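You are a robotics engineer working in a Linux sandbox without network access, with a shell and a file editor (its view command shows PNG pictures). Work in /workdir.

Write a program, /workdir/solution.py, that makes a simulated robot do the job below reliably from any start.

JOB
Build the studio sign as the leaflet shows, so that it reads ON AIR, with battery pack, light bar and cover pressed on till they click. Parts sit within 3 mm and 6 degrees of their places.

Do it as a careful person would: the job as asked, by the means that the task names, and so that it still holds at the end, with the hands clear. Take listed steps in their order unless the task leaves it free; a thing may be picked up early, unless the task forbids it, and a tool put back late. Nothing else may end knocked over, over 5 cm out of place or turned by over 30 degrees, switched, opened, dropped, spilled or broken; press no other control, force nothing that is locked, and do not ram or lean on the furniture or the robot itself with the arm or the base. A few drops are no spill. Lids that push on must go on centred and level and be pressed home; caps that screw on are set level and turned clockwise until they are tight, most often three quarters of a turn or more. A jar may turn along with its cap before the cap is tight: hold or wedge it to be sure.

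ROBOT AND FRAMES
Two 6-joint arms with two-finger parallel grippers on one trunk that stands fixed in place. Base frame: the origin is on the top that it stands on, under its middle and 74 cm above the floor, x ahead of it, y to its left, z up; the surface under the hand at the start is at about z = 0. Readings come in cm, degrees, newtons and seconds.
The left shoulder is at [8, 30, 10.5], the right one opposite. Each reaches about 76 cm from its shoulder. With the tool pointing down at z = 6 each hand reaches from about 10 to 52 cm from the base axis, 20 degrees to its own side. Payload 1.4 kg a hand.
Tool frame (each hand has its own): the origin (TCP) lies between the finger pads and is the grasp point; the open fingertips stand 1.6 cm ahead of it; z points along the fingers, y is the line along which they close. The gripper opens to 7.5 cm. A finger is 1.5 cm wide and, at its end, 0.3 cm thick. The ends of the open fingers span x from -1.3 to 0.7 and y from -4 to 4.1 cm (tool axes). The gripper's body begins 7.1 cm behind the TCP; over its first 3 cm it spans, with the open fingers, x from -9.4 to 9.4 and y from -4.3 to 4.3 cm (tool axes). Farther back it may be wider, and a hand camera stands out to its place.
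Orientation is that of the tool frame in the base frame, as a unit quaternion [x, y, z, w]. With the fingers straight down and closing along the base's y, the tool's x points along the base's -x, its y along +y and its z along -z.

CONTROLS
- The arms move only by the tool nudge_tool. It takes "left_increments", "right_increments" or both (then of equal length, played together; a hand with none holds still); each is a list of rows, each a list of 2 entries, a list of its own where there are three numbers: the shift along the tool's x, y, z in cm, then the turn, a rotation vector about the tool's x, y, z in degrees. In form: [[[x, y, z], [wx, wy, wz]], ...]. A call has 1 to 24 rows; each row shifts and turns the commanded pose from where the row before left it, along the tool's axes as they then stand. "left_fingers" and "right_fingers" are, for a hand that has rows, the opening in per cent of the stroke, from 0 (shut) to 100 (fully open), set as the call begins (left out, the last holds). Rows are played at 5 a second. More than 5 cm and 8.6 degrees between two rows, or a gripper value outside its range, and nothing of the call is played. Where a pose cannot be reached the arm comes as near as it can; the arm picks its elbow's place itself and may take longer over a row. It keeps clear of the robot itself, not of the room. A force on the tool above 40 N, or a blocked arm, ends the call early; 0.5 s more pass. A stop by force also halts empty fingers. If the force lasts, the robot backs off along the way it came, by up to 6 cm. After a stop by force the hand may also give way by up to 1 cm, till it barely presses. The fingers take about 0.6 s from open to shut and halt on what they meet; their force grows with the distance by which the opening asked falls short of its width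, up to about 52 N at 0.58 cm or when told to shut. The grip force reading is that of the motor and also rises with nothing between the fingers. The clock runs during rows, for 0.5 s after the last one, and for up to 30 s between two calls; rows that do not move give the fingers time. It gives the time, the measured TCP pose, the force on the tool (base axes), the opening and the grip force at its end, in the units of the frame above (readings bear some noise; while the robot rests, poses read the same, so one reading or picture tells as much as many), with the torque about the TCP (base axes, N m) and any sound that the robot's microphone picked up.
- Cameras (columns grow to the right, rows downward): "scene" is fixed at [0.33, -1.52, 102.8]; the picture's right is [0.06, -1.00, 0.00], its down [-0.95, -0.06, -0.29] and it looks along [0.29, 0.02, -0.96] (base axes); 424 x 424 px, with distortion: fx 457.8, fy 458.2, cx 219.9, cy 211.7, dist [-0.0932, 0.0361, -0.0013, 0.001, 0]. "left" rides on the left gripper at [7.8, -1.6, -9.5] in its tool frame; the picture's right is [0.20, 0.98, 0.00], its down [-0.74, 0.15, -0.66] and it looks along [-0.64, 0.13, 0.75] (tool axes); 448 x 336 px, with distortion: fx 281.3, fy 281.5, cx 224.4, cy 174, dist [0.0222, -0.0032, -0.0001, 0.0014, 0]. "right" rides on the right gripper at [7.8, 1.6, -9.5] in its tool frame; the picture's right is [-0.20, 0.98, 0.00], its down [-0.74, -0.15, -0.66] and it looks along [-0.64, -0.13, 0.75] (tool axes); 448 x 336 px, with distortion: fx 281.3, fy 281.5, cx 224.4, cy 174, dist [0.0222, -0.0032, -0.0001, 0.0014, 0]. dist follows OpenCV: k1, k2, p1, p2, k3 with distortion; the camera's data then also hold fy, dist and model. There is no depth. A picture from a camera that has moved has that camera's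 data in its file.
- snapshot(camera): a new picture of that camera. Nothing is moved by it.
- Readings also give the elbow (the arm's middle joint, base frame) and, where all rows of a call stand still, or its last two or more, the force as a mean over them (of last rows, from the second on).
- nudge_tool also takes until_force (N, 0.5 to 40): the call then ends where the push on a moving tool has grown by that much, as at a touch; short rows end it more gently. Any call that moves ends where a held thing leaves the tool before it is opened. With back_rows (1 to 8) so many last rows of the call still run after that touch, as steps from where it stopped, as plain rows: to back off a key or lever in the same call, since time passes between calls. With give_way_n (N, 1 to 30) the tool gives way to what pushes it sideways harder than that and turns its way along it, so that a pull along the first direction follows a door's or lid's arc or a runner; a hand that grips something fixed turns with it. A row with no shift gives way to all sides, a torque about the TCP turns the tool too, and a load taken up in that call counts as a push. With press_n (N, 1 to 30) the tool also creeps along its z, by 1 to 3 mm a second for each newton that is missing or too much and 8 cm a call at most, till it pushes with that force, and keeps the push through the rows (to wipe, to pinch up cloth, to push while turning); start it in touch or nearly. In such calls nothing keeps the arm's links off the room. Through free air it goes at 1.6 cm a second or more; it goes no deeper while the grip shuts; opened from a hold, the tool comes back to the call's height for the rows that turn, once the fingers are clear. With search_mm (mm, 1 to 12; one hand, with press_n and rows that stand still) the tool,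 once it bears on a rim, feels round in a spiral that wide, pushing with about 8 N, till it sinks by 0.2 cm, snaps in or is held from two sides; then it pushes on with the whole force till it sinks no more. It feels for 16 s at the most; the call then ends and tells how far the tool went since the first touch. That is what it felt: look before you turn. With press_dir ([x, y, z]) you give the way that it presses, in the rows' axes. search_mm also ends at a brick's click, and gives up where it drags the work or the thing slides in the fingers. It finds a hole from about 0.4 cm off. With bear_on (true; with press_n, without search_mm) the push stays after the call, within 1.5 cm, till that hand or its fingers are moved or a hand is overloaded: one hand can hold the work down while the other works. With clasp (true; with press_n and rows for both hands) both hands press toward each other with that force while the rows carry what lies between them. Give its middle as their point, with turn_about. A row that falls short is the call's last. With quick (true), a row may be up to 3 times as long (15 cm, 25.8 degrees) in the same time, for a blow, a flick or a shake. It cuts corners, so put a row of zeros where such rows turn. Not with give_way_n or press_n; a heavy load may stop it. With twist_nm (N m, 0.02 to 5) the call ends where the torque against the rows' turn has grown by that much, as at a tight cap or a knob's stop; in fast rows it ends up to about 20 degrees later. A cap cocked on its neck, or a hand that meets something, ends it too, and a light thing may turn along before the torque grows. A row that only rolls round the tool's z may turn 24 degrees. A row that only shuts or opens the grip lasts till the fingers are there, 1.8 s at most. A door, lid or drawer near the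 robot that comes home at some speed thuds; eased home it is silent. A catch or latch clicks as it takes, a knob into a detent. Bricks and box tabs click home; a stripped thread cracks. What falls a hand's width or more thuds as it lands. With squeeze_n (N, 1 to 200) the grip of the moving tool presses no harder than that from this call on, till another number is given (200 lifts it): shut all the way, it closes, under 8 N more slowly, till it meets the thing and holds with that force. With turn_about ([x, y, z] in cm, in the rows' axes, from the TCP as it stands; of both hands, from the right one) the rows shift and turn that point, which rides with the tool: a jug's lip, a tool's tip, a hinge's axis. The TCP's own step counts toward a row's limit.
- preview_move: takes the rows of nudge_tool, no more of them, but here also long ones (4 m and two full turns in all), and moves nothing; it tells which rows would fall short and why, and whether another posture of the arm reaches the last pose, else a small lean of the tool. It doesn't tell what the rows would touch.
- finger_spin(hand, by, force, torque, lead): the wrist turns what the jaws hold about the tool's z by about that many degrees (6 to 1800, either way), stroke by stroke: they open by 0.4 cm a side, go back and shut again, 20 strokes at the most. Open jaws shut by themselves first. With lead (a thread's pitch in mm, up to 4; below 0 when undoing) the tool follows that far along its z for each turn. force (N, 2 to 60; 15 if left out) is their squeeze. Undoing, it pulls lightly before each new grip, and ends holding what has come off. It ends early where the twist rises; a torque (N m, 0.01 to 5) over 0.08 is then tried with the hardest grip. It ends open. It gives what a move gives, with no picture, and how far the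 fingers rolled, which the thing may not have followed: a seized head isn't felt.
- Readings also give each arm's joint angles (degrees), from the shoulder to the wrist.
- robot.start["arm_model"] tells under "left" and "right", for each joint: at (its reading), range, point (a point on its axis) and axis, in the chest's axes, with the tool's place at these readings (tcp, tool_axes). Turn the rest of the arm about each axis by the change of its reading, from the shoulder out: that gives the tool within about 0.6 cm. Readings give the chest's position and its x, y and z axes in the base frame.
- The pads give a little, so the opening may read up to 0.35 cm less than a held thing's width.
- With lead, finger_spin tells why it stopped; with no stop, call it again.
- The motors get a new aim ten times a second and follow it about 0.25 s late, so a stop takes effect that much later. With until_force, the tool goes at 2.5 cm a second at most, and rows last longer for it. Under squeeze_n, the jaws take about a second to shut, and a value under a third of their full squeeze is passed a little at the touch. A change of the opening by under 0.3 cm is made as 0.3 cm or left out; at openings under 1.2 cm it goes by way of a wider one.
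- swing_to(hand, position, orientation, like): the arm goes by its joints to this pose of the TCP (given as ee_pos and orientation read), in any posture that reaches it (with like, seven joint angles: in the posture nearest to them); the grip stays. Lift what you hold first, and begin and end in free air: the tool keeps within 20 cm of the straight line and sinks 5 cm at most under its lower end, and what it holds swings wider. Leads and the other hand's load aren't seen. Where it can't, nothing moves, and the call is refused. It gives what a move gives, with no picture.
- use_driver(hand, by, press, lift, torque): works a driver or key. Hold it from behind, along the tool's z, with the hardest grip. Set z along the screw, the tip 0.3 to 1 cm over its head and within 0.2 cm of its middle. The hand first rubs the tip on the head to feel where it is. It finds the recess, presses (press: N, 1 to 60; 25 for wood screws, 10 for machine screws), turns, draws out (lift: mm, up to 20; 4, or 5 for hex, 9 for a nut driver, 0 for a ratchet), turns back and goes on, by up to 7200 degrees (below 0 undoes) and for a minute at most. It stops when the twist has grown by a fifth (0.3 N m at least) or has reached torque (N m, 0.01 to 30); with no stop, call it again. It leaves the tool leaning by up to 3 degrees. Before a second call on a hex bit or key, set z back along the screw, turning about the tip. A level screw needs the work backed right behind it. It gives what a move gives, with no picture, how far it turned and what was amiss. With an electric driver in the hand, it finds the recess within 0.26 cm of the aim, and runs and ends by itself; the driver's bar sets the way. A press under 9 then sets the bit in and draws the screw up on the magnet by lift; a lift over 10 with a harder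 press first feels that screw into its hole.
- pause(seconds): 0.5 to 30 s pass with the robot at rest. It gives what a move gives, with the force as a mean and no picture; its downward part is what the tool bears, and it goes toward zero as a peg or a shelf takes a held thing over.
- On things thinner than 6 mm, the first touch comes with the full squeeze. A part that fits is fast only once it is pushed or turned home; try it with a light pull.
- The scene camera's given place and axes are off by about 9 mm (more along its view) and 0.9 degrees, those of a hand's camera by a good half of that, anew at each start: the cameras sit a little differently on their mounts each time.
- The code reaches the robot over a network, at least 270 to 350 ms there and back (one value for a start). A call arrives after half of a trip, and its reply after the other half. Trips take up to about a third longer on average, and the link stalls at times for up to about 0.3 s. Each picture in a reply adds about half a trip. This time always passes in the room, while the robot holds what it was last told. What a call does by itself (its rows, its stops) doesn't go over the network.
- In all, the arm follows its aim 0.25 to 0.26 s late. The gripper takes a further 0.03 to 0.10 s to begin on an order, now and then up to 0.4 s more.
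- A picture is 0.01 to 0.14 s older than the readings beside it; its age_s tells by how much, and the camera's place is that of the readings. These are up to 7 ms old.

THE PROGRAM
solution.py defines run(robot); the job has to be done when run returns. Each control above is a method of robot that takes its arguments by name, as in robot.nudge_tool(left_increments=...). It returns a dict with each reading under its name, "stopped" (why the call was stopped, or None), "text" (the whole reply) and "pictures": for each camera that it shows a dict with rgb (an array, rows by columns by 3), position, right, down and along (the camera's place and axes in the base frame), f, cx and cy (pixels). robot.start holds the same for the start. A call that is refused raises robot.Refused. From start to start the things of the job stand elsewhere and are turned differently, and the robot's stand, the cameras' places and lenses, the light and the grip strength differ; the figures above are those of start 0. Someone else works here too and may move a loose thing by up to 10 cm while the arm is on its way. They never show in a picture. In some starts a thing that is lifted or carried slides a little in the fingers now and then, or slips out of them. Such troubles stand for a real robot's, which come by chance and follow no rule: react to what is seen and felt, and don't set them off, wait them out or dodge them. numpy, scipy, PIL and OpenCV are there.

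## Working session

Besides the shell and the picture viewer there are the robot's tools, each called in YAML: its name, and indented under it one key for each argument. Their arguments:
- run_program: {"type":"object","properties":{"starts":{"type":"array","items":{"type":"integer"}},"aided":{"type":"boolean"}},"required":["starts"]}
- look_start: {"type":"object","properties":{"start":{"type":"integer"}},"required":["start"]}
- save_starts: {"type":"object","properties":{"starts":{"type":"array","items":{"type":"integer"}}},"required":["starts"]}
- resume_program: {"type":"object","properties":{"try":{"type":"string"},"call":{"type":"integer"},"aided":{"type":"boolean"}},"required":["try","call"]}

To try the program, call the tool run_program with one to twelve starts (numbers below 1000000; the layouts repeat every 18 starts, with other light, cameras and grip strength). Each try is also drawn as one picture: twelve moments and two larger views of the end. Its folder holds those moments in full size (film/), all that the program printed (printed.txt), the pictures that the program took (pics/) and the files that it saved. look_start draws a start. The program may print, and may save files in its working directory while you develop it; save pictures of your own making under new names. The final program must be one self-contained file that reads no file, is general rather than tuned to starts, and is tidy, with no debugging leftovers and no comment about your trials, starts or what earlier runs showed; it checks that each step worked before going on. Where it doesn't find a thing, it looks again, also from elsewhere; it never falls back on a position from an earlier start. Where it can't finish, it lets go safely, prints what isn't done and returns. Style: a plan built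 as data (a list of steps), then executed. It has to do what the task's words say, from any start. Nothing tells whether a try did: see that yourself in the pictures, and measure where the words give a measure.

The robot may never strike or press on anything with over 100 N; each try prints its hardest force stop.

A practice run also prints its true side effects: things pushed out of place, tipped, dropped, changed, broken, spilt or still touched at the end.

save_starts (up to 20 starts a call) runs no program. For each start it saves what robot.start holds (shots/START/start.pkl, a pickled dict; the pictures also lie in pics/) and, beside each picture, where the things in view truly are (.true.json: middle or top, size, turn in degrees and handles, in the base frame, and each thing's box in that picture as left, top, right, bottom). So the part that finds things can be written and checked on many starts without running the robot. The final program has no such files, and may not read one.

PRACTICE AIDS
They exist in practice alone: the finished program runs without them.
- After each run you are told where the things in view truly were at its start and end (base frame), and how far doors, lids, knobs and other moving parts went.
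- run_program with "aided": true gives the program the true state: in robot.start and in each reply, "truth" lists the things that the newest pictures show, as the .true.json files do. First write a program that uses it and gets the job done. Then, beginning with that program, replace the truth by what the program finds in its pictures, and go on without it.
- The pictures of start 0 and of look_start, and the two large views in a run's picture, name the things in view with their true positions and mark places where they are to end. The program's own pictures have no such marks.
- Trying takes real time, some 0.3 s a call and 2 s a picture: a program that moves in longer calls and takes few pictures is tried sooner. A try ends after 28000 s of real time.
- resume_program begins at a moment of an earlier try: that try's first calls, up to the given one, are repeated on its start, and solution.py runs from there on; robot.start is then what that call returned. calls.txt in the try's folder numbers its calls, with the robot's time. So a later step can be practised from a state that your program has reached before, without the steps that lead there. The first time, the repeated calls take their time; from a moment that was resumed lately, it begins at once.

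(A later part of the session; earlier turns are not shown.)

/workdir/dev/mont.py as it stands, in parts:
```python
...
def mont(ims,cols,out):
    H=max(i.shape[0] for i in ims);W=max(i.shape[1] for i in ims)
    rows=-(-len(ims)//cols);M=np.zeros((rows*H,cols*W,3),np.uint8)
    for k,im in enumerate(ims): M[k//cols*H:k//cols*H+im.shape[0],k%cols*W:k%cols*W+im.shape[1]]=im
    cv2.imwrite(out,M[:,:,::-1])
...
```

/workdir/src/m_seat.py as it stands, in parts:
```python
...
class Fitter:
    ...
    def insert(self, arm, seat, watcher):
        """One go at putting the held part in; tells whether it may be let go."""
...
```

```bash
cd /workdir; cat src/l_skills.py src/m_seat.py; 
```

```text
# ---------------------------------------------------------------- handling the parts

TIPS = np.array([(-0.15, -1, 1.6), (-0.15, 1, 1.6), (0, 0, -1.0)])
IN_OTHER_HAND = np.diag([0.5, 0.5, 0.5, 1.5, 1.5, 1.5]) ** 2
TRANSFERS = 6


def underside(part):
    return part.shape.corners[::2]


class Hands:
    """Picks parts up, passes them on and puts them down."""

    def __init__(self, world, eyes, finder, planner):
        self.world, self.eyes, self.finder, self.planner = world, eyes, finder, planner

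    def held(self, arm):
        """The present hold as an option for the planner."""
        grasp = copy.copy(arm.grasp)
        grasp.T = inv(arm.hold)
        return Option(0, arm, grasp)

    def watcher(self, arm, place):
        """Takes the other hand to where it sees the held part come down on a place; None if it cannot get there."""
        part = arm.part
        keep_clear = [b for h in (0, part.depth + 3) for b in arm.boxes(arm.joints(shift(0, 0, h) @ place @ inv(arm.hold)))]
        low = apply(shift(0, 0, part.depth + 0.5) @ place, underside(part))
        points = np.vstack([low, (low + low.mean(0)) / 2, low + (0, 0, part.shape.high[2] / 2)])
        return self.eyes.go_to_see([self.world.other(arm)], points, 26 if part.long else 20,
                                   lambda sight: 10 * (np.abs(sight @ place[:3, 1]) - 0.7) ** 2 + 10 * (sight[:, 2] + 0.55) ** 2,
                                   [part], keep_clear)

    def check_hold(self, arm, slack, watcher=None):
        """Looks how the part sits in the hand."""
        part, views = arm.part, [self.eyes.look(eye) for eye in (arm, watcher) if eye]
        if part.tall and not watcher:
            views.append(self.eyes.scene())
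        h0 = arm.hold  #DBG
        hold, fit = self.eyes.measure_held(arm, views, slack)
        if fit < 0.55:
            wider = self.eyes.measure_held(arm, views, 1.2)
            print('  narrow %.2f wide %.2f' % (fit, wider[1]))  #DBG
            if wider[1] > max(0.5, fit + 0.15):
                hold, fit = wider
        if fit > 0.38:
            arm.hold = hold
        print('  hold', ' '.join('%.2f' % v.fit for v in views), 'fit %.2f' % fit, untwist(arm.hold @ inv(h0), h0[:3, 3]), off_truth(part, arm.pose() @ arm.hold))  #DBG
        if part.lamps is not None and fit > 0.45:
            lit = glow(self.finder.study(views[0], [part]), part, arm.pose() @ arm.hold, self.eyes.occluders([part]))
            print('  glow', lit)  #DBG
            if lit < -0.8:
                arm.hold, arm.grasp = arm.hold @ part.upside_down, copy.copy(arm.grasp)
                arm.grasp.T = part.upside_down @ arm.grasp.T
                raise Trouble(f"the {part.name} is held the wrong way up")

    def grip(self, part, option, sight):
        """Lines the open hand up with the part as sight finds it in a view, closes in and shuts the fingers on it."""
        arm, grasp = option.arm, option.grasp
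        for _ in range(3):
            place = sight(self.eyes.look(arm))
            tools = self.planner.ways_in(part, grasp, place, option.lean)
            if np.linalg.norm((apply(inv(tools[-1]) @ arm.pose(), FINGERTIP) - FINGERTIP)[:2]) < 0.35:
                break
            arm.slide(tools[-1])
        for goal, step in ((tools[1], 0.7), (tools[0], 0.35)):
            arm.slide(goal, step=step)
            if (inv(goal) @ arm.pose())[2, 3] < -0.8:
                grasp.cost += 1.5
                arm.relax()
                arm.slide(tools[-1])
                raise Trouble(f"something is in the way of the {arm.side} hand")
        arm.settle(tools[0], TIPS, 0.15, 2)
        arm.fingers(0)
        print('  closed', grasp.width, arm.opening, untwist(inv(grasp.T) @ inv(place) @ arm.pose(), FINGERTIP))  #DBG
        if not max(-0.45, -0.6 * grasp.width) < arm.opening - grasp.width < 0.2:
            grasp.cost += 1.5
            arm.fingers(min(STROKE, max(arm.opening, grasp.width) + RELEASE_GAP))
            arm.slide(tools[-1])
            raise Trouble(f"the fingers missed the {part.name}")
        arm.part, arm.grasp, arm.hold = part, grasp, grasp.between_pads(inv(arm.pose()) @ place)

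    def open_at(self, option, part, place, opening, make_way=2):
        """Takes a hand to where its approach to a part begins."""
        arm = option.arm
        if opening < arm.opening:
            arm.fingers(opening)
        self.world.travel(arm, arm.joints(self.planner.ways_in(part, option.grasp, place, option.lean)[-1]), make_way)
        if opening > arm.opening + 0.2:
            arm.fingers(opening)

    def pick_up(self, part, option):
        self.open_at(option, part, part.pose, option.opening)
        try:
            self.grip(part, option, lambda view: self.finder.sight(part, view))
        finally:
            part.doubt = None
        option.arm.slide(shift(0, 0, LIFT) @ option.arm.pose(), step=0.5)

    def let_go(self, arm):
        part, grasp = arm.part, self.held(arm).grasp
        part.pose, part.doubt, arm.part = arm.pose() @ arm.hold, LEVEL + PROPPED / 4, None
        arm.fingers(min(STROKE, grasp.width + RELEASE_GAP))
        arm.slide(arm.pose() @ shift(0, 0, -stand_off(part, grasp)), step=0.5)

    def set_down(self, arm, place):
        part = arm.part
        self.world.travel(arm, arm.joints(shift(0, 0, LIFT) @ place @ inv(arm.hold)))
        self.check_hold(arm, 0.4)
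        arm.slide(shift(0, 0, 0.8) @ place @ inv(arm.hold))
        arm.slide(shift(0, 0, -0.2) @ place @ inv(arm.hold), step=0.2, touching=True)
        print('  down', untwist(arm.pose() @ arm.hold @ inv(place), place[:3, 3]))  #DBG
        self.let_go(arm)
        part.pose = place

    def put_aside(self, arm):
        """Sets the held part down wherever there is room for it."""
        part, grasp = arm.part, self.held(arm).grasp
        self.planner.survey()
        obstacles = self.world.obstacles([part])
        places = self.planner.spots(part, min(ATTITUDES, key=lambda R: R[2] @ grasp.T[:3, 2]))
        strains = self.planner.strain(arm, (places @ grasp.T)[:, None])
        for place in places[np.argsort(strains)[:60]]:
            if np.isfinite(self.planner.put(arm, part, grasp, place, LIFT, obstacles)):
                return self.set_down(arm, place)
        raise Trouble(f"there is no room to put the {part.name} down")

    def hand_over(self, giver, place, option):
        part, sightings = giver.part, []

        def sight(view):
            expected, doubt = (sightings[-1], IN_OTHER_HAND / 4) if sightings else (giver.pose() @ giver.hold, IN_OTHER_HAND)
            doubt = doubt + sum(self.world.calibration.uncertainty(arm.side, arm.q, apply(expected, part.middle))
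                                for arm in (giver, option.arm))
            seen, fit = self.eyes.fit_part(part, expected, [view], doubt)
            print('  hand-over %.2f fit %.2f' % (view.fit, fit), untwist(seen @ inv(expected), apply(seen, part.middle)), off_truth(part, seen))  #DBG
            if fit > 0.45:
                sightings.append(seen)
            if not sightings:
                raise Trouble(f"the {part.name} is not clearly seen in the {giver.side} hand")
            return sightings[-1]

        self.world.travel(giver, giver.joints(place @ inv(giver.hold)))
        self.check_hold(giver, 0.4)
        self.open_at(option, part, giver.pose() @ giver.hold, min(STROKE, option.grasp.width + APPROACH_GAP), 0)
        self.grip(part, option, sight)
        self.let_go(giver)

    def bring(self, part):
        """Takes the part, by as many transfers as it needs, into a hand that can seat it; gives that hand and the seat."""
        for _ in range(TRANSFERS):
            if not self.world.holder(part):
                picks = self.planner.picks(part, part.pose, part.grasps)
                move = self.planner.next_move(part, picks)
                print(' pick', move.arm.side, move.move, round(move.cost, 1), move.grasp.width, move.grasp.T[:3, 2], move.arm.reply['t'])  #DBG
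                self.pick_up(part, next(pick for pick in picks if (pick.arm, pick.grasp) == (move.arm, move.grasp)))
            arm = self.world.holder(part)
            move = self.planner.next_move(part, [self.held(arm)])
            print(' move', arm.side, move.move, round(move.cost, 1), arm.grasp.T[:3, 2], arm.reply['t'])  #DBG
            if move.move == "seat":
                return arm, move.seat
            if move.move == "set down":
                self.set_down(arm, move.place)
            else:
                self.hand_over(arm, move.place, move.taker)
        raise Trouble(f"the {part.name} could not be brought to its place")


# ---------------------------------------------------------------- fitting the parts into the sign

HOVER, ENTERED, CAPTURE, FLEX = 0.5, 0.6, 0.12, 0.017
DIPS, ENTRIES = 8, 3
PRESSES, POKES = (15, 21, 26), (20, 27, 33)
REACHES = (0.25, 0.3, 0.35, 0.4, 0.45, 0.5, 0.55, 0.6)
ZIGZAG = [reach * (-1) ** k * Y for k, reach in enumerate(REACHES)]
STAR = [reach * rot(Z, 153 * k) @ Y for k, reach in enumerate(np.repeat(REACHES[:5], 2))]


def wiggle(force):
    """A push straight down that sways round a little, to help a part down its lead-in."""
    return [-Z * force * 0.6] + [force * (0.3 * rot(Z, turn) @ X - Z) for turn in range(0, 576, 72)] + [-Z * force]


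def captured(landings, holes, blur):
    return 1 / (1 + np.exp(np.minimum(30, (cdist(landings, holes, "chebyshev") - CAPTURE) / blur)))


class Opening:
    """The opening for a held part. Both ends of the part's underside are given as offsets from its rim, the first end first."""

    def __init__(self, arm, seat, end):
        self.arm, half = arm, arm.part.shape.high[0]
        self.turn = np.eye(4) if end > 0 else HALF_TURN
        self.rim = shift(0, 0, arm.part.depth) @ seat @ self.turn
        self.marks = np.array([(half, 0, 0), (-half, 0, 0)])

    def point(self, end):
        return apply(self.arm.hold @ self.turn, self.marks[end])

    def ends(self):
        return apply(inv(self.rim) @ self.arm.pose() @ self.arm.hold @ self.turn, self.marks) - self.marks

    def tool(self, ends):
        first, second = self.marks + ends
        along = unit(first - second)
        across = unit(np.cross(Z, along))
        place = pose(np.column_stack([along, across, np.cross(along, across)]), (first + second) / 2)
        return self.rim @ place @ self.turn @ inv(self.arm.hold)

    def sinks(self):
        """Tells whether a short part has gone in; one that stands in the lead-in is helped by a push."""
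        depth = -self.ends()[:, 2].mean()
        for force, least in ((5, -1), (10, -0.08)):
            if least < depth < 0.45:
                self.arm.push(self.arm.hold[:3, 3], wiggle(force))
                depth = -self.ends()[:, 2].mean() - FLEX * force
                print('       push', force, '%.2f' % depth)  #DBG
        return depth > 0.35

    def dip(self):
        """Dips a short part onto the rim, each time where the opening is now most likely to be, until it goes in."""
        holes = lattice(*[np.arange(-0.6, 0.61, 0.06)] * 2, [0])
        chances, correction = np.exp(-0.5 * (holes ** 2).sum(1) / 0.16 ** 2), np.zeros(3)
        for _ in range(DIPS):
            aim = holes[(captured(holes, holes, 0.05) @ chances).argmax()]
            self.arm.slide(*[self.tool(aim + correction + h * Z) for h in (1.0, 0.7, -0.65)], step=0.3, touching=True)
            landing = self.ends().mean(0) * (1, 1, 0)
            print('     dip', aim[:2], self.ends().ravel())  #DBG
            if self.sinks():
                return np.abs(self.ends().mean(0)[:2]).max() < 0.7
            chances *= 1 - 0.7 * captured([landing], holes, 0.03)[0]
            correction = np.clip(correction - 0.6 * (landing - aim), -0.5, 0.5)
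            self.arm.relax()
        return False

    def rub(self, hover, end, strokes, holding=(0, 0, 0)):
        """Bears on the rim with one end of a long part and rubs about until it sinks in; gives how deep it is then.

        Meanwhile the first end can be kept where it is by a holding force.
        """
        arm, point = self.arm, self.point(end)
        weight, steady = arm.bias_for(point, -Z), arm.bias_for(self.point(0), self.rim[:3, :3] @ holding)
        softness = -arm.jacobian(point)[2] @ weight
        most = min(5, 2 / softness, (40 if arm.part.tall else 28) / np.linalg.norm(arm.pose()[:2, :3] @ point))
        force, windup, trim, searched = min(3, most, 0.75 / softness), 0.4, np.zeros((2, 3)), (strokes is STAR, 1, 0)
        aim = hover.copy()
        aim[end, 2] = -0.1
        arm.slide(self.tool(hover), step=0.25, touching=True)
        arm.slide(self.tool(hover), start=self.tool(hover), bias=steady)
        arm.slide(self.tool(aim), start=self.tool(hover), step=0.2, bias=steady + weight * force)
        for stroke in [*strokes, None]:
            depth, miss = -self.ends()[end, 2], self.ends() - aim
            print('     rub', end, self.ends().ravel(), 'w %.2f F %.1f' % (windup, force), trim.ravel())  #DBG
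            if abs(miss[end, 1]) > 0.95 or end and miss[0, 0] > 0.55:
                return -math.inf
            if depth > min(ENTERED, 0.55 * arm.part.depth) or stroke is None:
                return depth if abs(miss[end, 1]) < 0.6 else -math.inf
            if end:
                trim[:, 2] = np.maximum(-1, trim[:, 2] - 0.7 * np.maximum(0, miss[:, 2] - 0.3))
            elif strokes is ZIGZAG:
                trim[:, 0] = np.clip(trim[0, 0] - 0.5 * miss[0, 0], -0.5, 0.3)
            way = unit((stroke - miss[end]) * searched + 0.01 * stroke)
            goal, force = aim + trim, min(most, 1.2 * force)
            goal[end] += stroke + windup * way - max(0, depth) * Z
            arm.slide(self.tool(goal), step=0.22, bias=steady + weight * force)
            short = (stroke - (self.ends() - aim)[end]) * searched
            windup = np.clip(windup + 0.5 * short @ way, 0, 1.3)
            trim[end] += 0.5 * short


class Fitter:
    """Brings a held part into its opening and presses it home."""

    def __init__(self, world, hands):
        self.world, self.hands = world, hands

    def height(self, arm, seat):
        """How far the highest corner of the held part's underside is above its seat."""
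        return apply(arm.pose() @ arm.hold, underside(arm.part))[:, 2].max() - seat[2, 3]

    def enter(self, arm, seat, watcher):
        """Brings the part a little way into its opening: a short part at once, a long one end by end."""
        part = arm.part
        in_slot = part.long and not part.on_pins
        first = np.outer((HOVER, HOVER + part.long + 0.9 * part.tall), Z) - in_slot * (0.35 - 0.2 * part.tall) * X
        opening = max((Opening(arm, seat, end) for end in (1, -1)),
                      key=lambda o: min(6, leeway(arm.joints(o.tool(first)))) - np.linalg.norm(o.point(0)) / 10)
        arm.slide(opening.tool(first + 0.5 * Z), step=0.5)
        self.hands.check_hold(arm, 0.15, watcher)
        if not part.long:
            return opening.dip()
        if opening.rub(first, 0, ZIGZAG if in_slot else STAR) < 0.4:
            return False
        found = opening.ends()[0] * (part.on_pins, 1, 0) + 0.1 * in_slot * X
        second = found + np.outer((-min(1.2, 0.8 * part.depth), HOVER + 0.2), Z)
        if part.tall:
            return opening.rub(second, 1, ZIGZAG, 2 * X) > 0.4
        return opening.rub(second, 1, ZIGZAG, in_slot * X - 1.3 * Z) > 0.1

    def lower(self, arm, seat):
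        """Runs a tall part down between its rails; tells whether it got to the bottom."""
        for level in (5.5, 3, 1.5, -0.3):
            arm.slide(shift(0, 0, level) @ seat @ inv(arm.hold), step=0.45, touching=True)
            print('   lower', level, '%.2f' % self.height(arm, seat))  #DBG
            if self.height(arm, seat) > max(level, 0) + 1.2:
                return False
        return True

    def press(self, arm, point, forces):
        """Presses down with a point (tool frame), harder each time, until there is a click."""
        for force in forces:
            if not arm.clicked:
                arm.push(point, [-Z * force * share for share in (0.7, 0.9, 1, 1)])
                print('   press', force, arm.clicked, apply(arm.pose(), point), arm.reply[arm.side + '_force'])  #DBG
                if arm.hitch:
                    break
        arm.relax()

    def press_home(self, arm, seat, watcher):
        """Presses the held part down; tells whether it clicked or is seen to stand at the bottom of its opening."""
        part = arm.part
        if part.clicks:
            self.press(arm, arm.hold[:3, 3], PRESSES)
        else:
            for force in (5, 9):
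                arm.push(arm.hold[:3, 3], wiggle(force))
                print('   seat push', force, '%.2f' % self.height(arm, seat))  #DBG
                if arm.hitch or self.height(arm, seat) < 0.2:
                    break
            arm.relax()
        if not (arm.clicked or part.tall):
            self.hands.check_hold(arm, 0.25, watcher)
            print('   height %.2f' % self.height(arm, seat), 'apart %.2f' % part.apart(arm.pose() @ arm.hold, seat), off_truth(part, seat))  #DBG
        return arm.clicked or self.height(arm, seat) < 0.55 + 0.2 * part.tall

    def insert(self, arm, seat, watcher):
        """One go at putting the held part in; tells whether it may be let go."""
        try:
            entered = self.enter(arm, seat, watcher) or arm.clicked
            print('  entered', entered, arm.reply['t'], off_truth(arm.part, seat))  #DBG
            return entered and (not arm.part.tall or self.lower(arm, seat)) and self.press_home(arm, seat, watcher)
        except Trouble as trouble:
            print('  in insert:', trouble)  #DBG
            if arm.part is None:
                raise trouble
            return arm.clicked

    def seat(self, arm, seat):
        """Seats the held part and lets go of it. One that will not go in is lifted clear, and its grasp falls from favour."""
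        part, watcher = arm.part, None
        self.world.travel(arm, arm.joints(shift(0, 0, part.depth + 2.5) @ seat @ inv(arm.hold)))
        arm.clicked = False
        for attempt in range(ENTRIES):
            if watcher is None and (attempt or part.needs_watching):
                watcher = self.hands.watcher(arm, seat)
            self.hands.check_hold(arm, 0.5, watcher)
            if self.insert(arm, seat, watcher):
                part.seated = part.clicks and arm.clicked
                self.hands.let_go(arm)
                part.pose = seat
                return
            arm.slide(shift(0, 0, part.depth + 1.8 - self.height(arm, seat)) @ arm.pose(), step=0.4)
        arm.grasp.cost += 7 * (not part.tall)
        raise Trouble(f"the {part.name} did not go into its place")

    def poke(self, part):
        """Presses a part that stands on its catch with the shut fingertips until it clicks."""
        planner, seat = self.hands.planner, part.seats[0]
        option = cheapest(planner.picks(part, seat, part.pokes, [(0, 0, 0)]))
        if option is None:
            raise Trouble(f"no hand can press on the {part.name}")
        arm, tools = option.arm, planner.ways_in(part, option.grasp, shift(0, 0, 0.2) @ seat)
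        option.grasp.cost += 2
        self.hands.open_at(option, part, seat, 0)
        arm.slide(tools[2])
        self.hands.eyes.look(arm)
        arm.slide(tools[1], step=0.35)
        arm.settle(tools[1], FINGERTIP[None], 0.15, 2)
        arm.clicked = False
        arm.slide(shift(0, 0, -0.2) @ tools[0], step=0.25, touching=True)
        print('  poke', arm.side, option.grasp.T[:3, 2], off_truth(part, seat))  #DBG
        self.press(arm, apply(inv(option.grasp.T), part.shape.high[2] * Z), POKES)
        part.seated, part.doubt = arm.clicked, None
        arm.slide(tools[-1])
        if not part.seated:
            raise Trouble(f"the {part.name} did not click")
```

```bash
cd /workdir; cat src/n_job.py; cat dev/rec.py dev/mk.py dev/common.py dev/sv.py
```

```text
# ---------------------------------------------------------------- the job

LETTERS = ["letter " + name for name in "ONRIA"]
LEAFLET_ORDER = ["battery pack", "light bar", *LETTERS, "red panel", "cover"]
PLAN = ([("wake", side + " arm") for side in SIDE] + [("survey", "work board")]
        + [("calibrate", side + " arm") for side in SIDE]
        + [("find", name) for name in LEAFLET_ORDER] + [("fit", name) for name in LEAFLET_ORDER]
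        + [("park", side + " arm") for side in SIDE])
TRIES = {"wake": 5, "survey": 5, "calibrate": 4, "find": 2, "fit": 12, "park": 4}
RAISED = [np.array([0.0, 12, 70, 84, 90, 0]), np.array([0.0, -20, 96, 80, 90, 0])]
BEARINGS = ((-60, 34, 0), (10, 28, 8), (-25, 30, -4), (40, 30, 4), (-90, 28, 8))


class Job:
    """The steps of the plan. Each raises Trouble unless it has seen to it that it is done, and may be run again."""

    def __init__(self, robot):
        self.world = World(robot, [battery_pack(), light_bar(), *map(letter, LETTER_Y), red_panel(), sign_cover()])
        self.eyes, self.planner = Eyes(robot, self.world), Planner(self.world)
        self.finder = Finder(self.world, self.eyes)
        self.hands = Hands(self.world, self.eyes, self.finder, self.planner)
        self.fitter = Fitter(self.world, self.hands)
        self.things = {**self.world.parts, **{side + " arm": arm for side, arm in self.world.arms.items()}}

    def wake(self, arm):
        """Raises the arm out of the picture and finds how its camera sits."""
        if np.abs(arm.q - PARKED).max() > 20:
            self.world.go_along(arm, [arm.q, *RAISED, PARKED])
        if self.eyes.calibrate_mount(arm) < 0.55:
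            self.world.go_along(arm, [arm.q, arm.q + (3, 0, 0, -4, 0, 0)])
            raise Trouble(f"the {arm.side} camera does not show the fingers clearly")

    def survey(self, _):
        """Finds the board and the leaflet. The panel and the cover will first be looked for in their holders."""
        self.finder.find_leaflet(self.eyes.find_site())
        self.world.parts["red panel"].pose = PANEL_CLIPS @ pose(rot(X, -3), (0, -0.22, 0))
        self.world.parts["cover"].pose = COVER_RESTS

    def calibrate(self, arm):
        """Looks at the plinth from several sides until the arm's true place is known."""
        side, good = SIDE[arm.side], 0
        for bearing, distance, aside in BEARINGS:
            along = rot(Z, bearing * side) @ rot(Y, 55) @ X
            points = lattice((-11, -2), (-10, 10), [PLINTH_TOP]) + side * aside * Y
            if self.eyes.go_to_see([arm], points, distance, lambda sight: 8 * (1 - sight @ along)):
                good += self.eyes.look(arm).fit > 0.55
            if good == 2:
                return
        raise Trouble(f"the {arm.side} camera does not show the board clearly")

    def find(self, part):
        self.finder.locate(part)

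    def fit(self, part):
        """Brings the part to its place. A click shows that it is home; parts without a catch are looked at."""
        if part.seated:
            return
        if not self.world.holder(part):
            self.finder.review()
            self.finder.locate(part)
        if not part.is_home():
            self.fitter.seat(*self.hands.bring(part))
            if part.seated:
                return
            self.finder.confirm(part)
            if not part.is_home():
                raise Trouble(f"the {part.name} is not in its place")
        if part.clicks:
            self.fitter.poke(part)
        part.pose, part.seated = part.seats[0], True

    def park(self, arm):
        self.world.travel(arm, PARKED)

    def give_up(self):
        """Puts down what a hand still holds and takes the hands clear."""
        for arm in self.world.arms.values():
                if arm.part is not None:
                    self.hands.put_aside(arm)
                self.park(arm)


def run(robot):
    job = Job(robot)
    for number, (action, name) in enumerate(PLAN):
        for failures in range(TRIES[action]):
            job.world.think_again(failures)
            try:
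                print('==', action, name, clock(job))  #DBG
                getattr(job, action)(job.things.get(name))
                break
            except Exception as trouble:
                print(f"{action} {name}: {trouble}")
                if not isinstance(trouble, Trouble): print(traceback.format_exc())  #DBG
        else:
            if action != "find":
                job.give_up()
                print("Not done: " + ", ".join(" ".join(step) for step in PLAN[number:]))
                return
    print("The sign is built.")

# ---- development only
import pickle,time,sys,traceback
np.set_printoptions(precision=2,suppress=True,linewidth=200)
_n=[0];TRUTH={};ROBOT=[None]
NAMES={'battery pack':'battery pack','light bar':'light bar',**{'letter '+c:c.lower()+'-shaped letter' for c in 'ONRIA'},'red panel':'red panel','cover':'sign cover'}
_View_init=View.__init__
def _init(self,picture,camera):
    _View_init(self,picture,camera);self.picture=picture
View.__init__=_init
def keep(view,tag,**more):
    p=dict(view.picture);d=dict(picture=p,T=view.T,free=np.packbits(view.free),tag=tag,fit=getattr(view,'fit',0),**more)
    pickle.dump(d,open(f'v{_n[0]:03d}.pkl','wb'));_n[0]+=1
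_log=open('log.txt','w',buffering=1);_print=print
def print(*a,**k):
    _print(f'v{_n[0]-1:03d}',*a,file=_log,**k)
    if len(a)==1 and not str(a[0]).startswith(' '): _print(*a)
class Counted:
    def __init__(s,robot,n=0):
        s.robot=robot;s.n=n;s.start=robot.start;s.Refused=robot.Refused;s.last=robot.start;s.note(robot.start)
    def note(s,r):
        for t in r.get('truth',[]): TRUTH[t['name']]=dict(t,n=s.n)
    def __getattr__(s,k):
        f=getattr(s.robot,k)
        def g(**a):
            r=f(**a);s.n+=1;s.last=r;s.note(r)
            odd=[l for l in r.get('text','').split('\n') if l.strip() and not l.startswith(('t:','left_','right_','chest ','left joints allow','right joints allow','truth','stops so far','stopped in'))]
            if (odd or r.get('stopped')) and k!='snapshot': print('    !',s.n,(r.get('stopped') or '')[:110],[o[:150] for o in odd])
            return r
        return g
def off_truth(part,T):
    t=TRUTH.get(NAMES[part.name])
    if not t or 'blue work board' not in TRUTH: return ''
    b=np.array(TRUTH['blue work board']['centre'])*(1,1,0)
    return 'truth'+'?'*(t['n']<ROBOT[0].n)+str(np.array(t['centre'])-b-apply(T,part.middle))+f" y{t['yaw']:.0f} t{t['tilt']}"
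def clock(job): return f"call {ROBOT[0].n} t {ROBOT[0].last.get('t')} cpu {time.process_time():.0f}"
def _state(w): return dict(call=ROBOT[0].n,parts={p.name:p.pose for p in w.standing()},held={a.part.name:a.pose()@a.hold for a in w.arms.values() if a.part},base=w.calibration.base(),truth=dict(TRUTH),sur=w.surroundings)
_look=Eyes.look;_scene=Eyes.scene
def _rec_look(self,arm):
    v=_look(self,arm);keep(v,'look',side=arm.side,**_state(self.world));return v
def _rec_scene(self):
    v=_scene(self);keep(v,'scene',**_state(self.world));return v
Eyes.look=_rec_look;Eyes.scene=_rec_scene
def checkpoint(job,tag):
    w=job.world
    d=dict(n=ROBOT[0].n,tag=tag,cal=w.calibration.__dict__,scene=job.eyes.scene_pose,sur=w.surroundings,blues=job.finder.blues,truth=TRUTH,parts={p.name:(p.pose,p.last_pose,p.doubt,p.seated) for p in w.parts.values()},
      arms={s:dict(mount=a.mount,q=a.q,lead=a.lead,heading=a.heading,hold=a.hold,opening=a.opening,part=a.part and a.part.name,grasp=a.grasp and a.grasp.__dict__) for s,a in w.arms.items()})
    pickle.dump(d,open(f'cp_{ROBOT[0].n:04d}.pkl','wb'))
def restore(job,d):
    w=job.world;w.calibration.__dict__.update(d['cal']);job.eyes.scene_pose=d['scene'];w.surroundings=d['sur'];job.finder.blues=d['blues'];TRUTH.update(d['truth'])
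    for n,x in d['parts'].items(): p=w.parts[n];p.pose,p.last_pose,p.doubt,p.seated=x
    for s,x in d['arms'].items():
        a=w.arms[s];a.__dict__.update(x);a.part=w.parts.get(x['part'])
        if x['grasp']: a.grasp=Grasp.__new__(Grasp);a.grasp.__dict__.update(x['grasp'])
_fit=Job.fit;_job_init=Job.__init__;_run=run;_seat=Fitter.seat;JOB=[None];RESUME=[None]
def _rec_fit(self,part): checkpoint(self,part.name);return _fit(self,part)
def _rec_seat(self,arm,seat): print('  seat at call',ROBOT[0].n);checkpoint(JOB[0],arm.part.name);return _seat(self,arm,seat)
def _rec_init(self,robot):
    _job_init(self,robot);JOB[0]=self
    if RESUME[0]: restore(self,RESUME[0])
Job.fit=_rec_fit;Job.__init__=_rec_init;Fitter.seat=_rec_seat
def run(robot):
    ROBOT[0]=robot=Counted(robot)
    if CPS and robot.start.get('t',0)>5:
        d=RESUME[0]=min(CPS,key=lambda d:sum(np.abs(np.delete(robot.start[s+'_joint angles'],2)-d['arms'][s]['q']).sum() for s in SIDE));robot.n=d['n']
        del PLAN[:PLAN.index(('fit',d['tag']))]
    try: _run(robot)
    except Exception: print(traceback.format_exc())
    print('end',clock(None))
_follow=Arm.follow;_moves=open('moves.txt','w',buffering=1)
def _rec_follow(self,postures,*a,**k):
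    q0,h0,l0=self.q,self.heading,self.lead;r=_follow(self,postures,*a,**k);R=self.reply;s=self.side
    _moves.write(repr([self.robot.n if hasattr(self.robot,'n') else 0,s,len(postures),int(k.get('touching',0))]+[np.round(x,3).tolist() for x in (q0,postures[-1],self.q,h0,self.heading,l0,self.lead,R[s+'_force'],R[s+'_wrist_torque'])])+'\n');return r
Arm.follow=_rec_follow
def describe(g): return f"| {g.part.name.split()[-1]} up{g.T[2,:3].round(2)} m{g.merit:.1f} e{g.edges:.2f} c{g.colour:.2f} s{g.shown:.2f}"
"""python3 dev/mk.py [final | experiment,... [checkpoint.pkl ...]]"""
import sys,glob,base64,zlib,pickle
s=''.join(open(f).read() for f in sorted(glob.glob('/workdir/src/*.py')))
if sys.argv[1:]==['final']:
    s=''.join(l for l in s.splitlines(True) if not l.rstrip().endswith('#DBG'))
else:
    s+=open('/workdir/dev/rec.py').read()
    for f in ''.join(sys.argv[1:2]).split(','):
        if f: s+=open(f'/workdir/dev/{f}.py').read()
    cps=[pickle.load(open(f,'rb')) for f in sys.argv[2:]]
    s+=f"\nimport base64,zlib\nCPS=pickle.loads(zlib.decompress(base64.b64decode({base64.b64encode(zlib.compress(pickle.dumps(cps)))!r})))\n"
    print('calls',[(f,d['n']) for f,d in zip(sys.argv[2:],cps)])
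open('/workdir/solution.py','w').write(s)
import sys,time;sys.path.insert(0,'/workdir/dev')
from mont import *
import os
for f in sorted(os.listdir('/workdir/src')):
    if f[0] in os.environ.get('MODS','abcdefghijklmnopqrstuvwxyz'): exec(open(f'/workdir/src/{f}').read())
from scipy.optimize import least_squares
np.set_printoptions(precision=2,suppress=True,linewidth=200)
def overlay(v,items,s=2,box=None,col=(255,255,0),g=1.3):
    im=(255*np.clip(v.rgb/255,0,1)**(1/g)).astype(np.uint8);im[~v.free]//=2
    x0,y0,x1,y1=box or (0,0,*v.size)
    im=cv2.warpAffine(im,np.array([[s,0,-s*x0],[0,s,-s*y0]],float),(int((x1-x0)*s),int((y1-y0)*s)),flags=cv2.INTER_CUBIC)
    for k,(sh,T) in enumerate(items):
        i=visible_edges(v,sh,T,[o for j,o in enumerate(items) if j!=k])
        for p in v.project(apply(T,sh.points[i])): cv2.circle(im,tuple(np.rint((p-(x0,y0))*s*4).astype(int)),3 if s<3 else 5,col,-1,cv2.LINE_AA,2)
    return im
def views(run):
    out=[]
    for f in sorted(glob.glob(f'/workdir/runs/{run}/v*.pkl')):
        d=pickle.load(open(f,'rb'));v=View(d['picture'],d.get('side','scene'));v.__dict__.update({k:x for k,x in d.items() if k!='free'})
        v.free=np.unpackbits(d['free'])[:v.size[0]*v.size[1]].reshape(v.size[::-1])>0;out.append(v)
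    return out
RUNS=sorted(os.path.basename(d) for d in glob.glob('/workdir/runs/010*'))
exec(open("/workdir/dev/common.py").read())
PARTS={p.name:p for p in [battery_pack(),light_bar(),*map(letter,"ONRIA"),red_panel(),sign_cover()]}
V=views(sys.argv[1]);sc=float(sys.argv[2]);cols=int(sys.argv[3]);ims=[]
for i in sys.argv[4:]:
    v=V[int(i)];it=[(SITE,np.eye(4))]+[(PARTS[n].shape,T) for n,T in {**getattr(v,'parts',{}),**getattr(v,'held',{})}.items()]
    im=overlay(v,it,sc);cv2.putText(im,f"{i} {getattr(v,'side','')} c{getattr(v,'call',0)} {v.fit:.2f}",(4,18),0,.6,(0,255,255),2);ims.append(im)
mont(ims,cols,'/workdir/v/m.png')
```

```bash
cd /workdir; cat runs/031_start120/log.txt | head -30; cat runs/031_start120/printed.txt | head; for s in 109 110 117; do echo == $s; grep -n -E "found|no way|Not done" runs/031_start$s/log.txt | head -14; done
```

```text
v-01 == wake left arm call 0 t 0.0 cpu 1
v-01 == wake right arm call 7 t None cpu 1
v-01 == survey work board call 14 t None cpu 2
v-01 survey work board: the work board is not to be seen
v-01 == survey work board call 15 t None cpu 2
v-01 survey work board: the work board is not to be seen
v-01 == survey work board call 16 t None cpu 2
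v-01 survey work board: the work board is not to be seen
v-01 == survey work board call 17 t None cpu 2
v-01 survey work board: the work board is not to be seen
v-01 == survey work board call 18 t None cpu 2
v-01 survey work board: the work board is not to be seen
v-01 Not done: survey work board, calibrate left arm, calibrate right arm, find battery pack, find light bar, find letter O, find letter N, find letter R, find letter I, find letter A, find red panel, find cover, fit battery pack, fit light bar, fit letter O, fit letter N, fit letter R, fit letter I, fit letter A, fit red panel, fit cover, park left arm, park right arm
v-01 end call 21 t 29.4 cpu 2
survey work board: the work board is not to be seen
survey work board: the work board is not to be seen
survey work board: the work board is not to be seen
survey work board: the work board is not to be seen
survey work board: the work board is not to be seen
Not done: survey work board, calibrate left arm, calibrate right arm, find battery pack, find light bar, find letter O, find letter N, find letter R, find letter I, find letter A, find red panel, find cover, fit battery pack, fit light bar, fit letter O, fit letter N, fit letter R, fit letter I, fit letter A, fit red panel, fit cover, park left arm, park right arm
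== 109
8:v006   found battery pack truth[-0.01  0.01  0.07] y155 t0
11:v008   found light bar truth[ 0.14  0.05 -0.02] y-90 t0
14:v010   found letter N truth[-0.12 -0.05 -0.01] y114 t91
16:v011   found letter O truth[-0.   -0.06 -0.03] y88 t0
18:v012   found letter I truth[ 0.34 -0.02  0.01] y130 t0
23:v016   found letter R truth?[-27.52  -0.88  -1.02] y146 t91
33:v022   found letter A truth[ 22.62 -14.26   2.96] y132 t0
36:v023   found red panel truth[ 0.13 -0.26 -0.04] y0 t3
39:v024   found cover truth[-0.    0.08 -0.01] y0 t0
113:v052 fit letter R: no way to take the letter R to its place
115:v053 fit letter R: no way to take the letter R to its place
117:v054 fit letter R: no way to take the letter R to its place
119:v055 fit letter R: no way to take the letter R to its place
121:v056 fit letter R: no way to take the letter R to its place
== 110
8:v006   found battery pack truth[-0.12  0.05  0.14] y91 t0
11:v008   found light bar truth[ 0.04 -0.04 -0.02] y63 t90
14:v010   found letter I truth[-0.12 -0.85 -0.11] y-88 t98
16:v012   found letter R truth[-0.06  0.02  0.03] y41 t0
18:v013   found letter A truth[-0.02 -0.31 -0.36] y177 t0
20:v014   found letter O truth[-0.02 -0.   -0.03] y90 t0
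22:v015   found letter N truth[ 0.09  0.01 -0.08] y-90 t0
29:v016   found red panel truth[-0.03  0.18 -0.04] y0 t3
32:v017   found cover truth[ 0.03 -0.   -0.03] y0 t0
55:v027   found light bar truth[-0.37  1.66 -0.83] y63 t90
157:v061 fit letter I: no way to take the letter I to its place
159:v062 fit letter I: no way to take the letter I to its place
161:v063 fit letter I: no way to take the letter I to its place
163:v064 fit letter I: no way to take the letter I to its place
== 117
8:v006   found battery pack truth[-0.18  0.26  0.24] y-64 t0
11:v008   found light bar truth[ 0.04 -0.06 -0.04] y77 t90
14:v010   found letter R truth[ 0.1  -0.09  0.08] y147 t94
16:v011   found letter I truth[-0.07 -0.1  -0.04] y-62 t0
18:v012   found letter O truth[-0.01 -0.04  0.  ] y101 t0
20:v013   found letter A truth[-0.3  -0.42 -0.01] y-3 t106
22:v014   found letter N truth[-0.05 -0.03 -0.03] y-90 t0
29:v015   found red panel truth[-0.02  0.13 -0.  ] y0 t3
32:v016   found cover truth[ 0.03  1.   -0.12] y0 t0
65:v029   found light bar truth[ 0.46 -0.57 -0.43] y77 t90
218:v084 fit letter A: no way to take the letter A to its place
220:v085 fit letter A: no way to take the letter A to its place
222:v086 fit letter A: no way to take the letter A to its place
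224:v087 fit letter A: no way to take the letter A to its place
```

View /workdir/runs/031_start120/pics/019_scene.png

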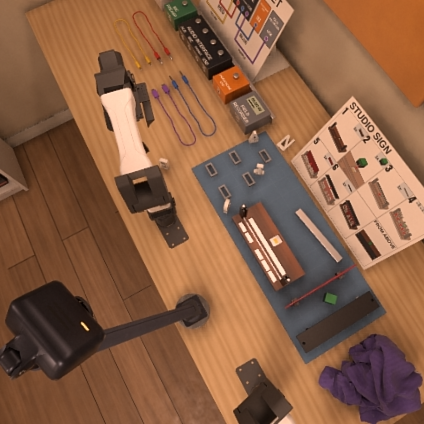

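save_starts:
  starts: [120,200,201,202,203,204,205,206,207,208,209,210,211,212,213,214,215,216,217,218]

```text
shots/120: start.pkl, pics/000_scene.true.json, pics/000_right.true.json, pics/000_left.true.json
shots/200: start.pkl, pics/000_scene.true.json, pics/000_right.true.json, pics/000_left.true.json
shots/201: start.pkl, pics/000_scene.true.json, pics/000_right.true.json, pics/000_left.true.json
shots/202: start.pkl, pics/000_scene.true.json, pics/000_right.true.json, pics/000_left.true.json
shots/203: start.pkl, pics/000_scene.true.json, pics/000_right.true.json, pics/000_left.true.json
shots/204: start.pkl, pics/000_scene.true.json, pics/000_right.true.json, pics/000_left.true.json
shots/205: start.pkl, pics/000_scene.true.json, pics/000_right.true.json, pics/000_left.true.json
shots/206: start.pkl, pics/000_scene.true.json, pics/000_right.true.json, pics/000_left.true.json
shots/207: start.pkl, pics/000_scene.true.json, pics/000_right.true.json, pics/000_left.true.json
shots/208: start.pkl, pics/000_scene.true.json, pics/000_right.true.json, pics/000_left.true.json
shots/209: start.pkl, pics/000_scene.true.json, pics/000_right.true.json, pics/000_left.true.json
shots/210: start.pkl, pics/000_scene.true.json, pics/000_right.true.json, pics/000_left.true.json
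shots/211: start.pkl, pics/000_scene.true.json, pics/000_right.true.json, pics/000_left.true.json
shots/212: start.pkl, pics/000_scene.true.json, pics/000_right.true.json, pics/000_left.true.json
shots/213: start.pkl, pics/000_scene.true.json, pics/000_right.true.json, pics/000_left.true.json
shots/214: start.pkl, pics/000_scene.true.json, pics/000_right.true.json, pics/000_left.true.json
shots/215: start.pkl, pics/000_scene.true.json, pics/000_right.true.json, pics/000_left.true.json
shots/216: start.pkl, pics/000_scene.true.json, pics/000_right.true.json, pics/000_left.true.json
shots/217: start.pkl, pics/000_scene.true.json, pics/000_right.true.json, pics/000_left.true.json
shots/218: start.pkl, pics/000_scene.true.json, pics/000_right.true.json, pics/000_left.true.json
```

save_starts:
  starts: [219,220,221,222,223,224,225,226,227,228,229,230,231,232,233,234,235,236,237,238]

```text
shots/219: start.pkl, pics/000_scene.true.json, pics/000_right.true.json, pics/000_left.true.json
shots/220: start.pkl, pics/000_scene.true.json, pics/000_right.true.json, pics/000_left.true.json
shots/221: start.pkl, pics/000_scene.true.json, pics/000_right.true.json, pics/000_left.true.json
shots/222: start.pkl, pics/000_scene.true.json, pics/000_right.true.json, pics/000_left.true.json
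shots/223: start.pkl, pics/000_scene.true.json, pics/000_right.true.json, pics/000_left.true.json
shots/224: start.pkl, pics/000_scene.true.json, pics/000_right.true.json, pics/000_left.true.json
shots/225: start.pkl, pics/000_scene.true.json, pics/000_right.true.json, pics/000_left.true.json
shots/226: start.pkl, pics/000_scene.true.json, pics/000_right.true.json, pics/000_left.true.json
shots/227: start.pkl, pics/000_scene.true.json, pics/000_right.true.json, pics/000_left.true.json
shots/228: start.pkl, pics/000_scene.true.json, pics/000_right.true.json, pics/000_left.true.json
shots/229: start.pkl, pics/000_scene.true.json, pics/000_right.true.json, pics/000_left.true.json
shots/230: start.pkl, pics/000_scene.true.json, pics/000_right.true.json, pics/000_left.true.json
shots/231: start.pkl, pics/000_scene.true.json, pics/000_right.true.json, pics/000_left.true.json
shots/232: start.pkl, pics/000_scene.true.json, pics/000_right.true.json, pics/000_left.true.json
shots/233: start.pkl, pics/000_scene.true.json, pics/000_right.true.json, pics/000_left.true.json
shots/234: start.pkl, pics/000_scene.true.json, pics/000_right.true.json, pics/000_left.true.json
shots/235: start.pkl, pics/000_scene.true.json, pics/000_right.true.json, pics/000_left.true.json
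shots/236: start.pkl, pics/000_scene.true.json, pics/000_right.true.json, pics/000_left.true.json
shots/237: start.pkl, pics/000_scene.true.json, pics/000_right.true.json, pics/000_left.true.json
shots/238: start.pkl, pics/000_scene.true.json, pics/000_right.true.json, pics/000_left.true.json
```

save_starts:
  starts: [239,240,241,242,243,244,245,246,247,248,249,250,251,252,253,254,255,256,257,258]

```text
shots/239: start.pkl, pics/000_scene.true.json, pics/000_right.true.json, pics/000_left.true.json
shots/240: start.pkl, pics/000_scene.true.json, pics/000_right.true.json, pics/000_left.true.json
shots/241: start.pkl, pics/000_scene.true.json, pics/000_right.true.json, pics/000_left.true.json
shots/242: start.pkl, pics/000_scene.true.json, pics/000_right.true.json, pics/000_left.true.json
shots/243: start.pkl, pics/000_scene.true.json, pics/000_right.true.json, pics/000_left.true.json
shots/244: start.pkl, pics/000_scene.true.json, pics/000_right.true.json, pics/000_left.true.json
shots/245: start.pkl, pics/000_scene.true.json, pics/000_right.true.json, pics/000_left.true.json
shots/246: start.pkl, pics/000_scene.true.json, pics/000_right.true.json, pics/000_left.true.json
shots/247: start.pkl, pics/000_scene.true.json, pics/000_right.true.json, pics/000_left.true.json
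shots/248: start.pkl, pics/000_scene.true.json, pics/000_right.true.json, pics/000_left.true.json
shots/249: start.pkl, pics/000_scene.true.json, pics/000_right.true.json, pics/000_left.true.json
shots/250: start.pkl, pics/000_scene.true.json, pics/000_right.true.json, pics/000_left.true.json
shots/251: start.pkl, pics/000_scene.true.json, pics/000_right.true.json, pics/000_left.true.json
shots/252: start.pkl, pics/000_scene.true.json, pics/000_right.true.json, pics/000_left.true.json
shots/253: start.pkl, pics/000_scene.true.json, pics/000_right.true.json, pics/000_left.true.json
shots/254: start.pkl, pics/000_scene.true.json, pics/000_right.true.json, pics/000_left.true.json
shots/255: start.pkl, pics/000_scene.true.json, pics/000_right.true.json, pics/000_left.true.json
shots/256: start.pkl, pics/000_scene.true.json, pics/000_right.true.json, pics/000_left.true.json
shots/257: start.pkl, pics/000_scene.true.json, pics/000_right.true.json, pics/000_left.true.json
shots/258: start.pkl, pics/000_scene.true.json, pics/000_right.true.json, pics/000_left.true.json
```

```bash
cd /workdir; export OMP_NUM_THREADS=1 OPENBLAS_NUM_THREADS=1; cat dev/mont.py; cat > /tmp/m.py <<'E'
import sys;sys.path.insert(0,'/workdir/dev')
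from mont import *
import cv2,numpy as np
ims=[]
for s in [120]+list(range(200,259)):
    im=cv2.imread(f'/workdir/shots/{s}/pics/000_scene.png')[...,::-1]
    im=cv2.resize(im,(180,180),interpolation=cv2.INTER_AREA).copy();cv2.putText(im,str(s),(2,14),0,.5,(0,255,255),2);ims.append(im)
mont(ims,10,'/workdir/v/m.png')
E
python3 /tmp/m.py; cat shots/200/pics/000_scene.true.json | head -c 1500
```

```text
import sys,pickle,glob,cv2,numpy as np
def load(run,i):
    f=glob.glob(f'/workdir/runs/{run:03d}_*/snap{i:03d}_*.pkl')[0]
    return pickle.load(open(f,'rb'))
def mont(ims,cols,out):
    H=max(i.shape[0] for i in ims);W=max(i.shape[1] for i in ims)
    rows=-(-len(ims)//cols);M=np.zeros((rows*H,cols*W,3),np.uint8)
    for k,im in enumerate(ims): M[k//cols*H:k//cols*H+im.shape[0],k%cols*W:k%cols*W+im.shape[1]]=im
    cv2.imwrite(out,M[:,:,::-1])
if __name__=='__main__':
    run=int(sys.argv[1]);sc=float(sys.argv[2]);cols=int(sys.argv[3]);ims=[]
    for i in sys.argv[4:]:
        im=list(load(run,int(i))['pictures'].values())[0]['rgb']
        im=cv2.resize(np.ascontiguousarray(im[::-1,::-1]),None,fx=sc,fy=sc,interpolation=cv2.INTER_CUBIC)
        cv2.putText(im,i,(5,20),0,.7,(255,255,0),2);ims.append(im)
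    mont(ims,cols,'/workdir/v/m.png')
{"time_s": 0.0, "things": [{"name": "o-shaped letter", "centre": [29.3, 12.8, 3.5], "size": [3.3, 1.2, 5.8], "yaw": 90.0, "tilt": 0, "foot_top_z": [0.6, 6.4], "box": [153, 222, 171, 238]}, {"name": "n-shaped letter", "centre": [35.5, 18.0, 3.5], "size": [3.3, 1.2, 5.8], "yaw": -90.0, "tilt": 0, "foot_top_z": [0.6, 6.4], "box": [119, 201, 140, 219]}, {"name": "a-shaped letter", "centre": [39.9, 23.9, 3.5], "size": [3.3, 1.2, 5.8], "yaw": 177.0, "tilt": 0, "foot_top_z": [0.6, 6.4], "box": [92, 194, 105, 213]}, {"name": "i-shaped letter", "centre": [39.0, 37.7, 1.4], "size": [3.3, 1.2, 5.8], "yaw": -88.0, "tilt": 98, "foot_top_z": [-0.6, 3.4]}, {"name": "r-shaped letter", "centre": [31.4, 26.5, 3.5], "size": [3.3, 1.2, 5.8], "yaw": 41.0, "tilt": 0, "foot_top_z": [0.6, 6.4], "box": [87, 232, 107, 250]}, {"name": "red panel", "centre": [35.5, -22.3, 4.9], "size": [22.7, 0.4, 8.5], "yaw": 0.0, "tilt": 3, "foot_top_z": [0.6, 9.1], "box": [284, 102, 330, 206]}, {"name": "light bar", "centre": [42.3, 4.9, 1.3], "size": [20.0, 1.4, 2.2], "yaw": 63.0, "tilt": 90, "foot_top_z": [0.6, 2.0], "box": [135, 158, 224, 181]}, {"name": "battery pack", "centre": [34.9, -27.1, 2.0], "size": [2.6, 3.2, 2.8], "yaw": 91.0, "tilt": 0, "foot_top_z": [0.6, 3.4], "box": [314, 146, 333, 165]}, {"name": "sign cover", "centre": [35.5, -33.5, 1.9], "size": [26.0, 5.4, 0.9], "yaw": 0.0, "tilt": 0, "foot_top_z": [1.4, 2.3], "box": [320, 96, 382, 200]}, {"name": "field recorder", "centre": [48.0, 38.5, 3.1], "s
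```

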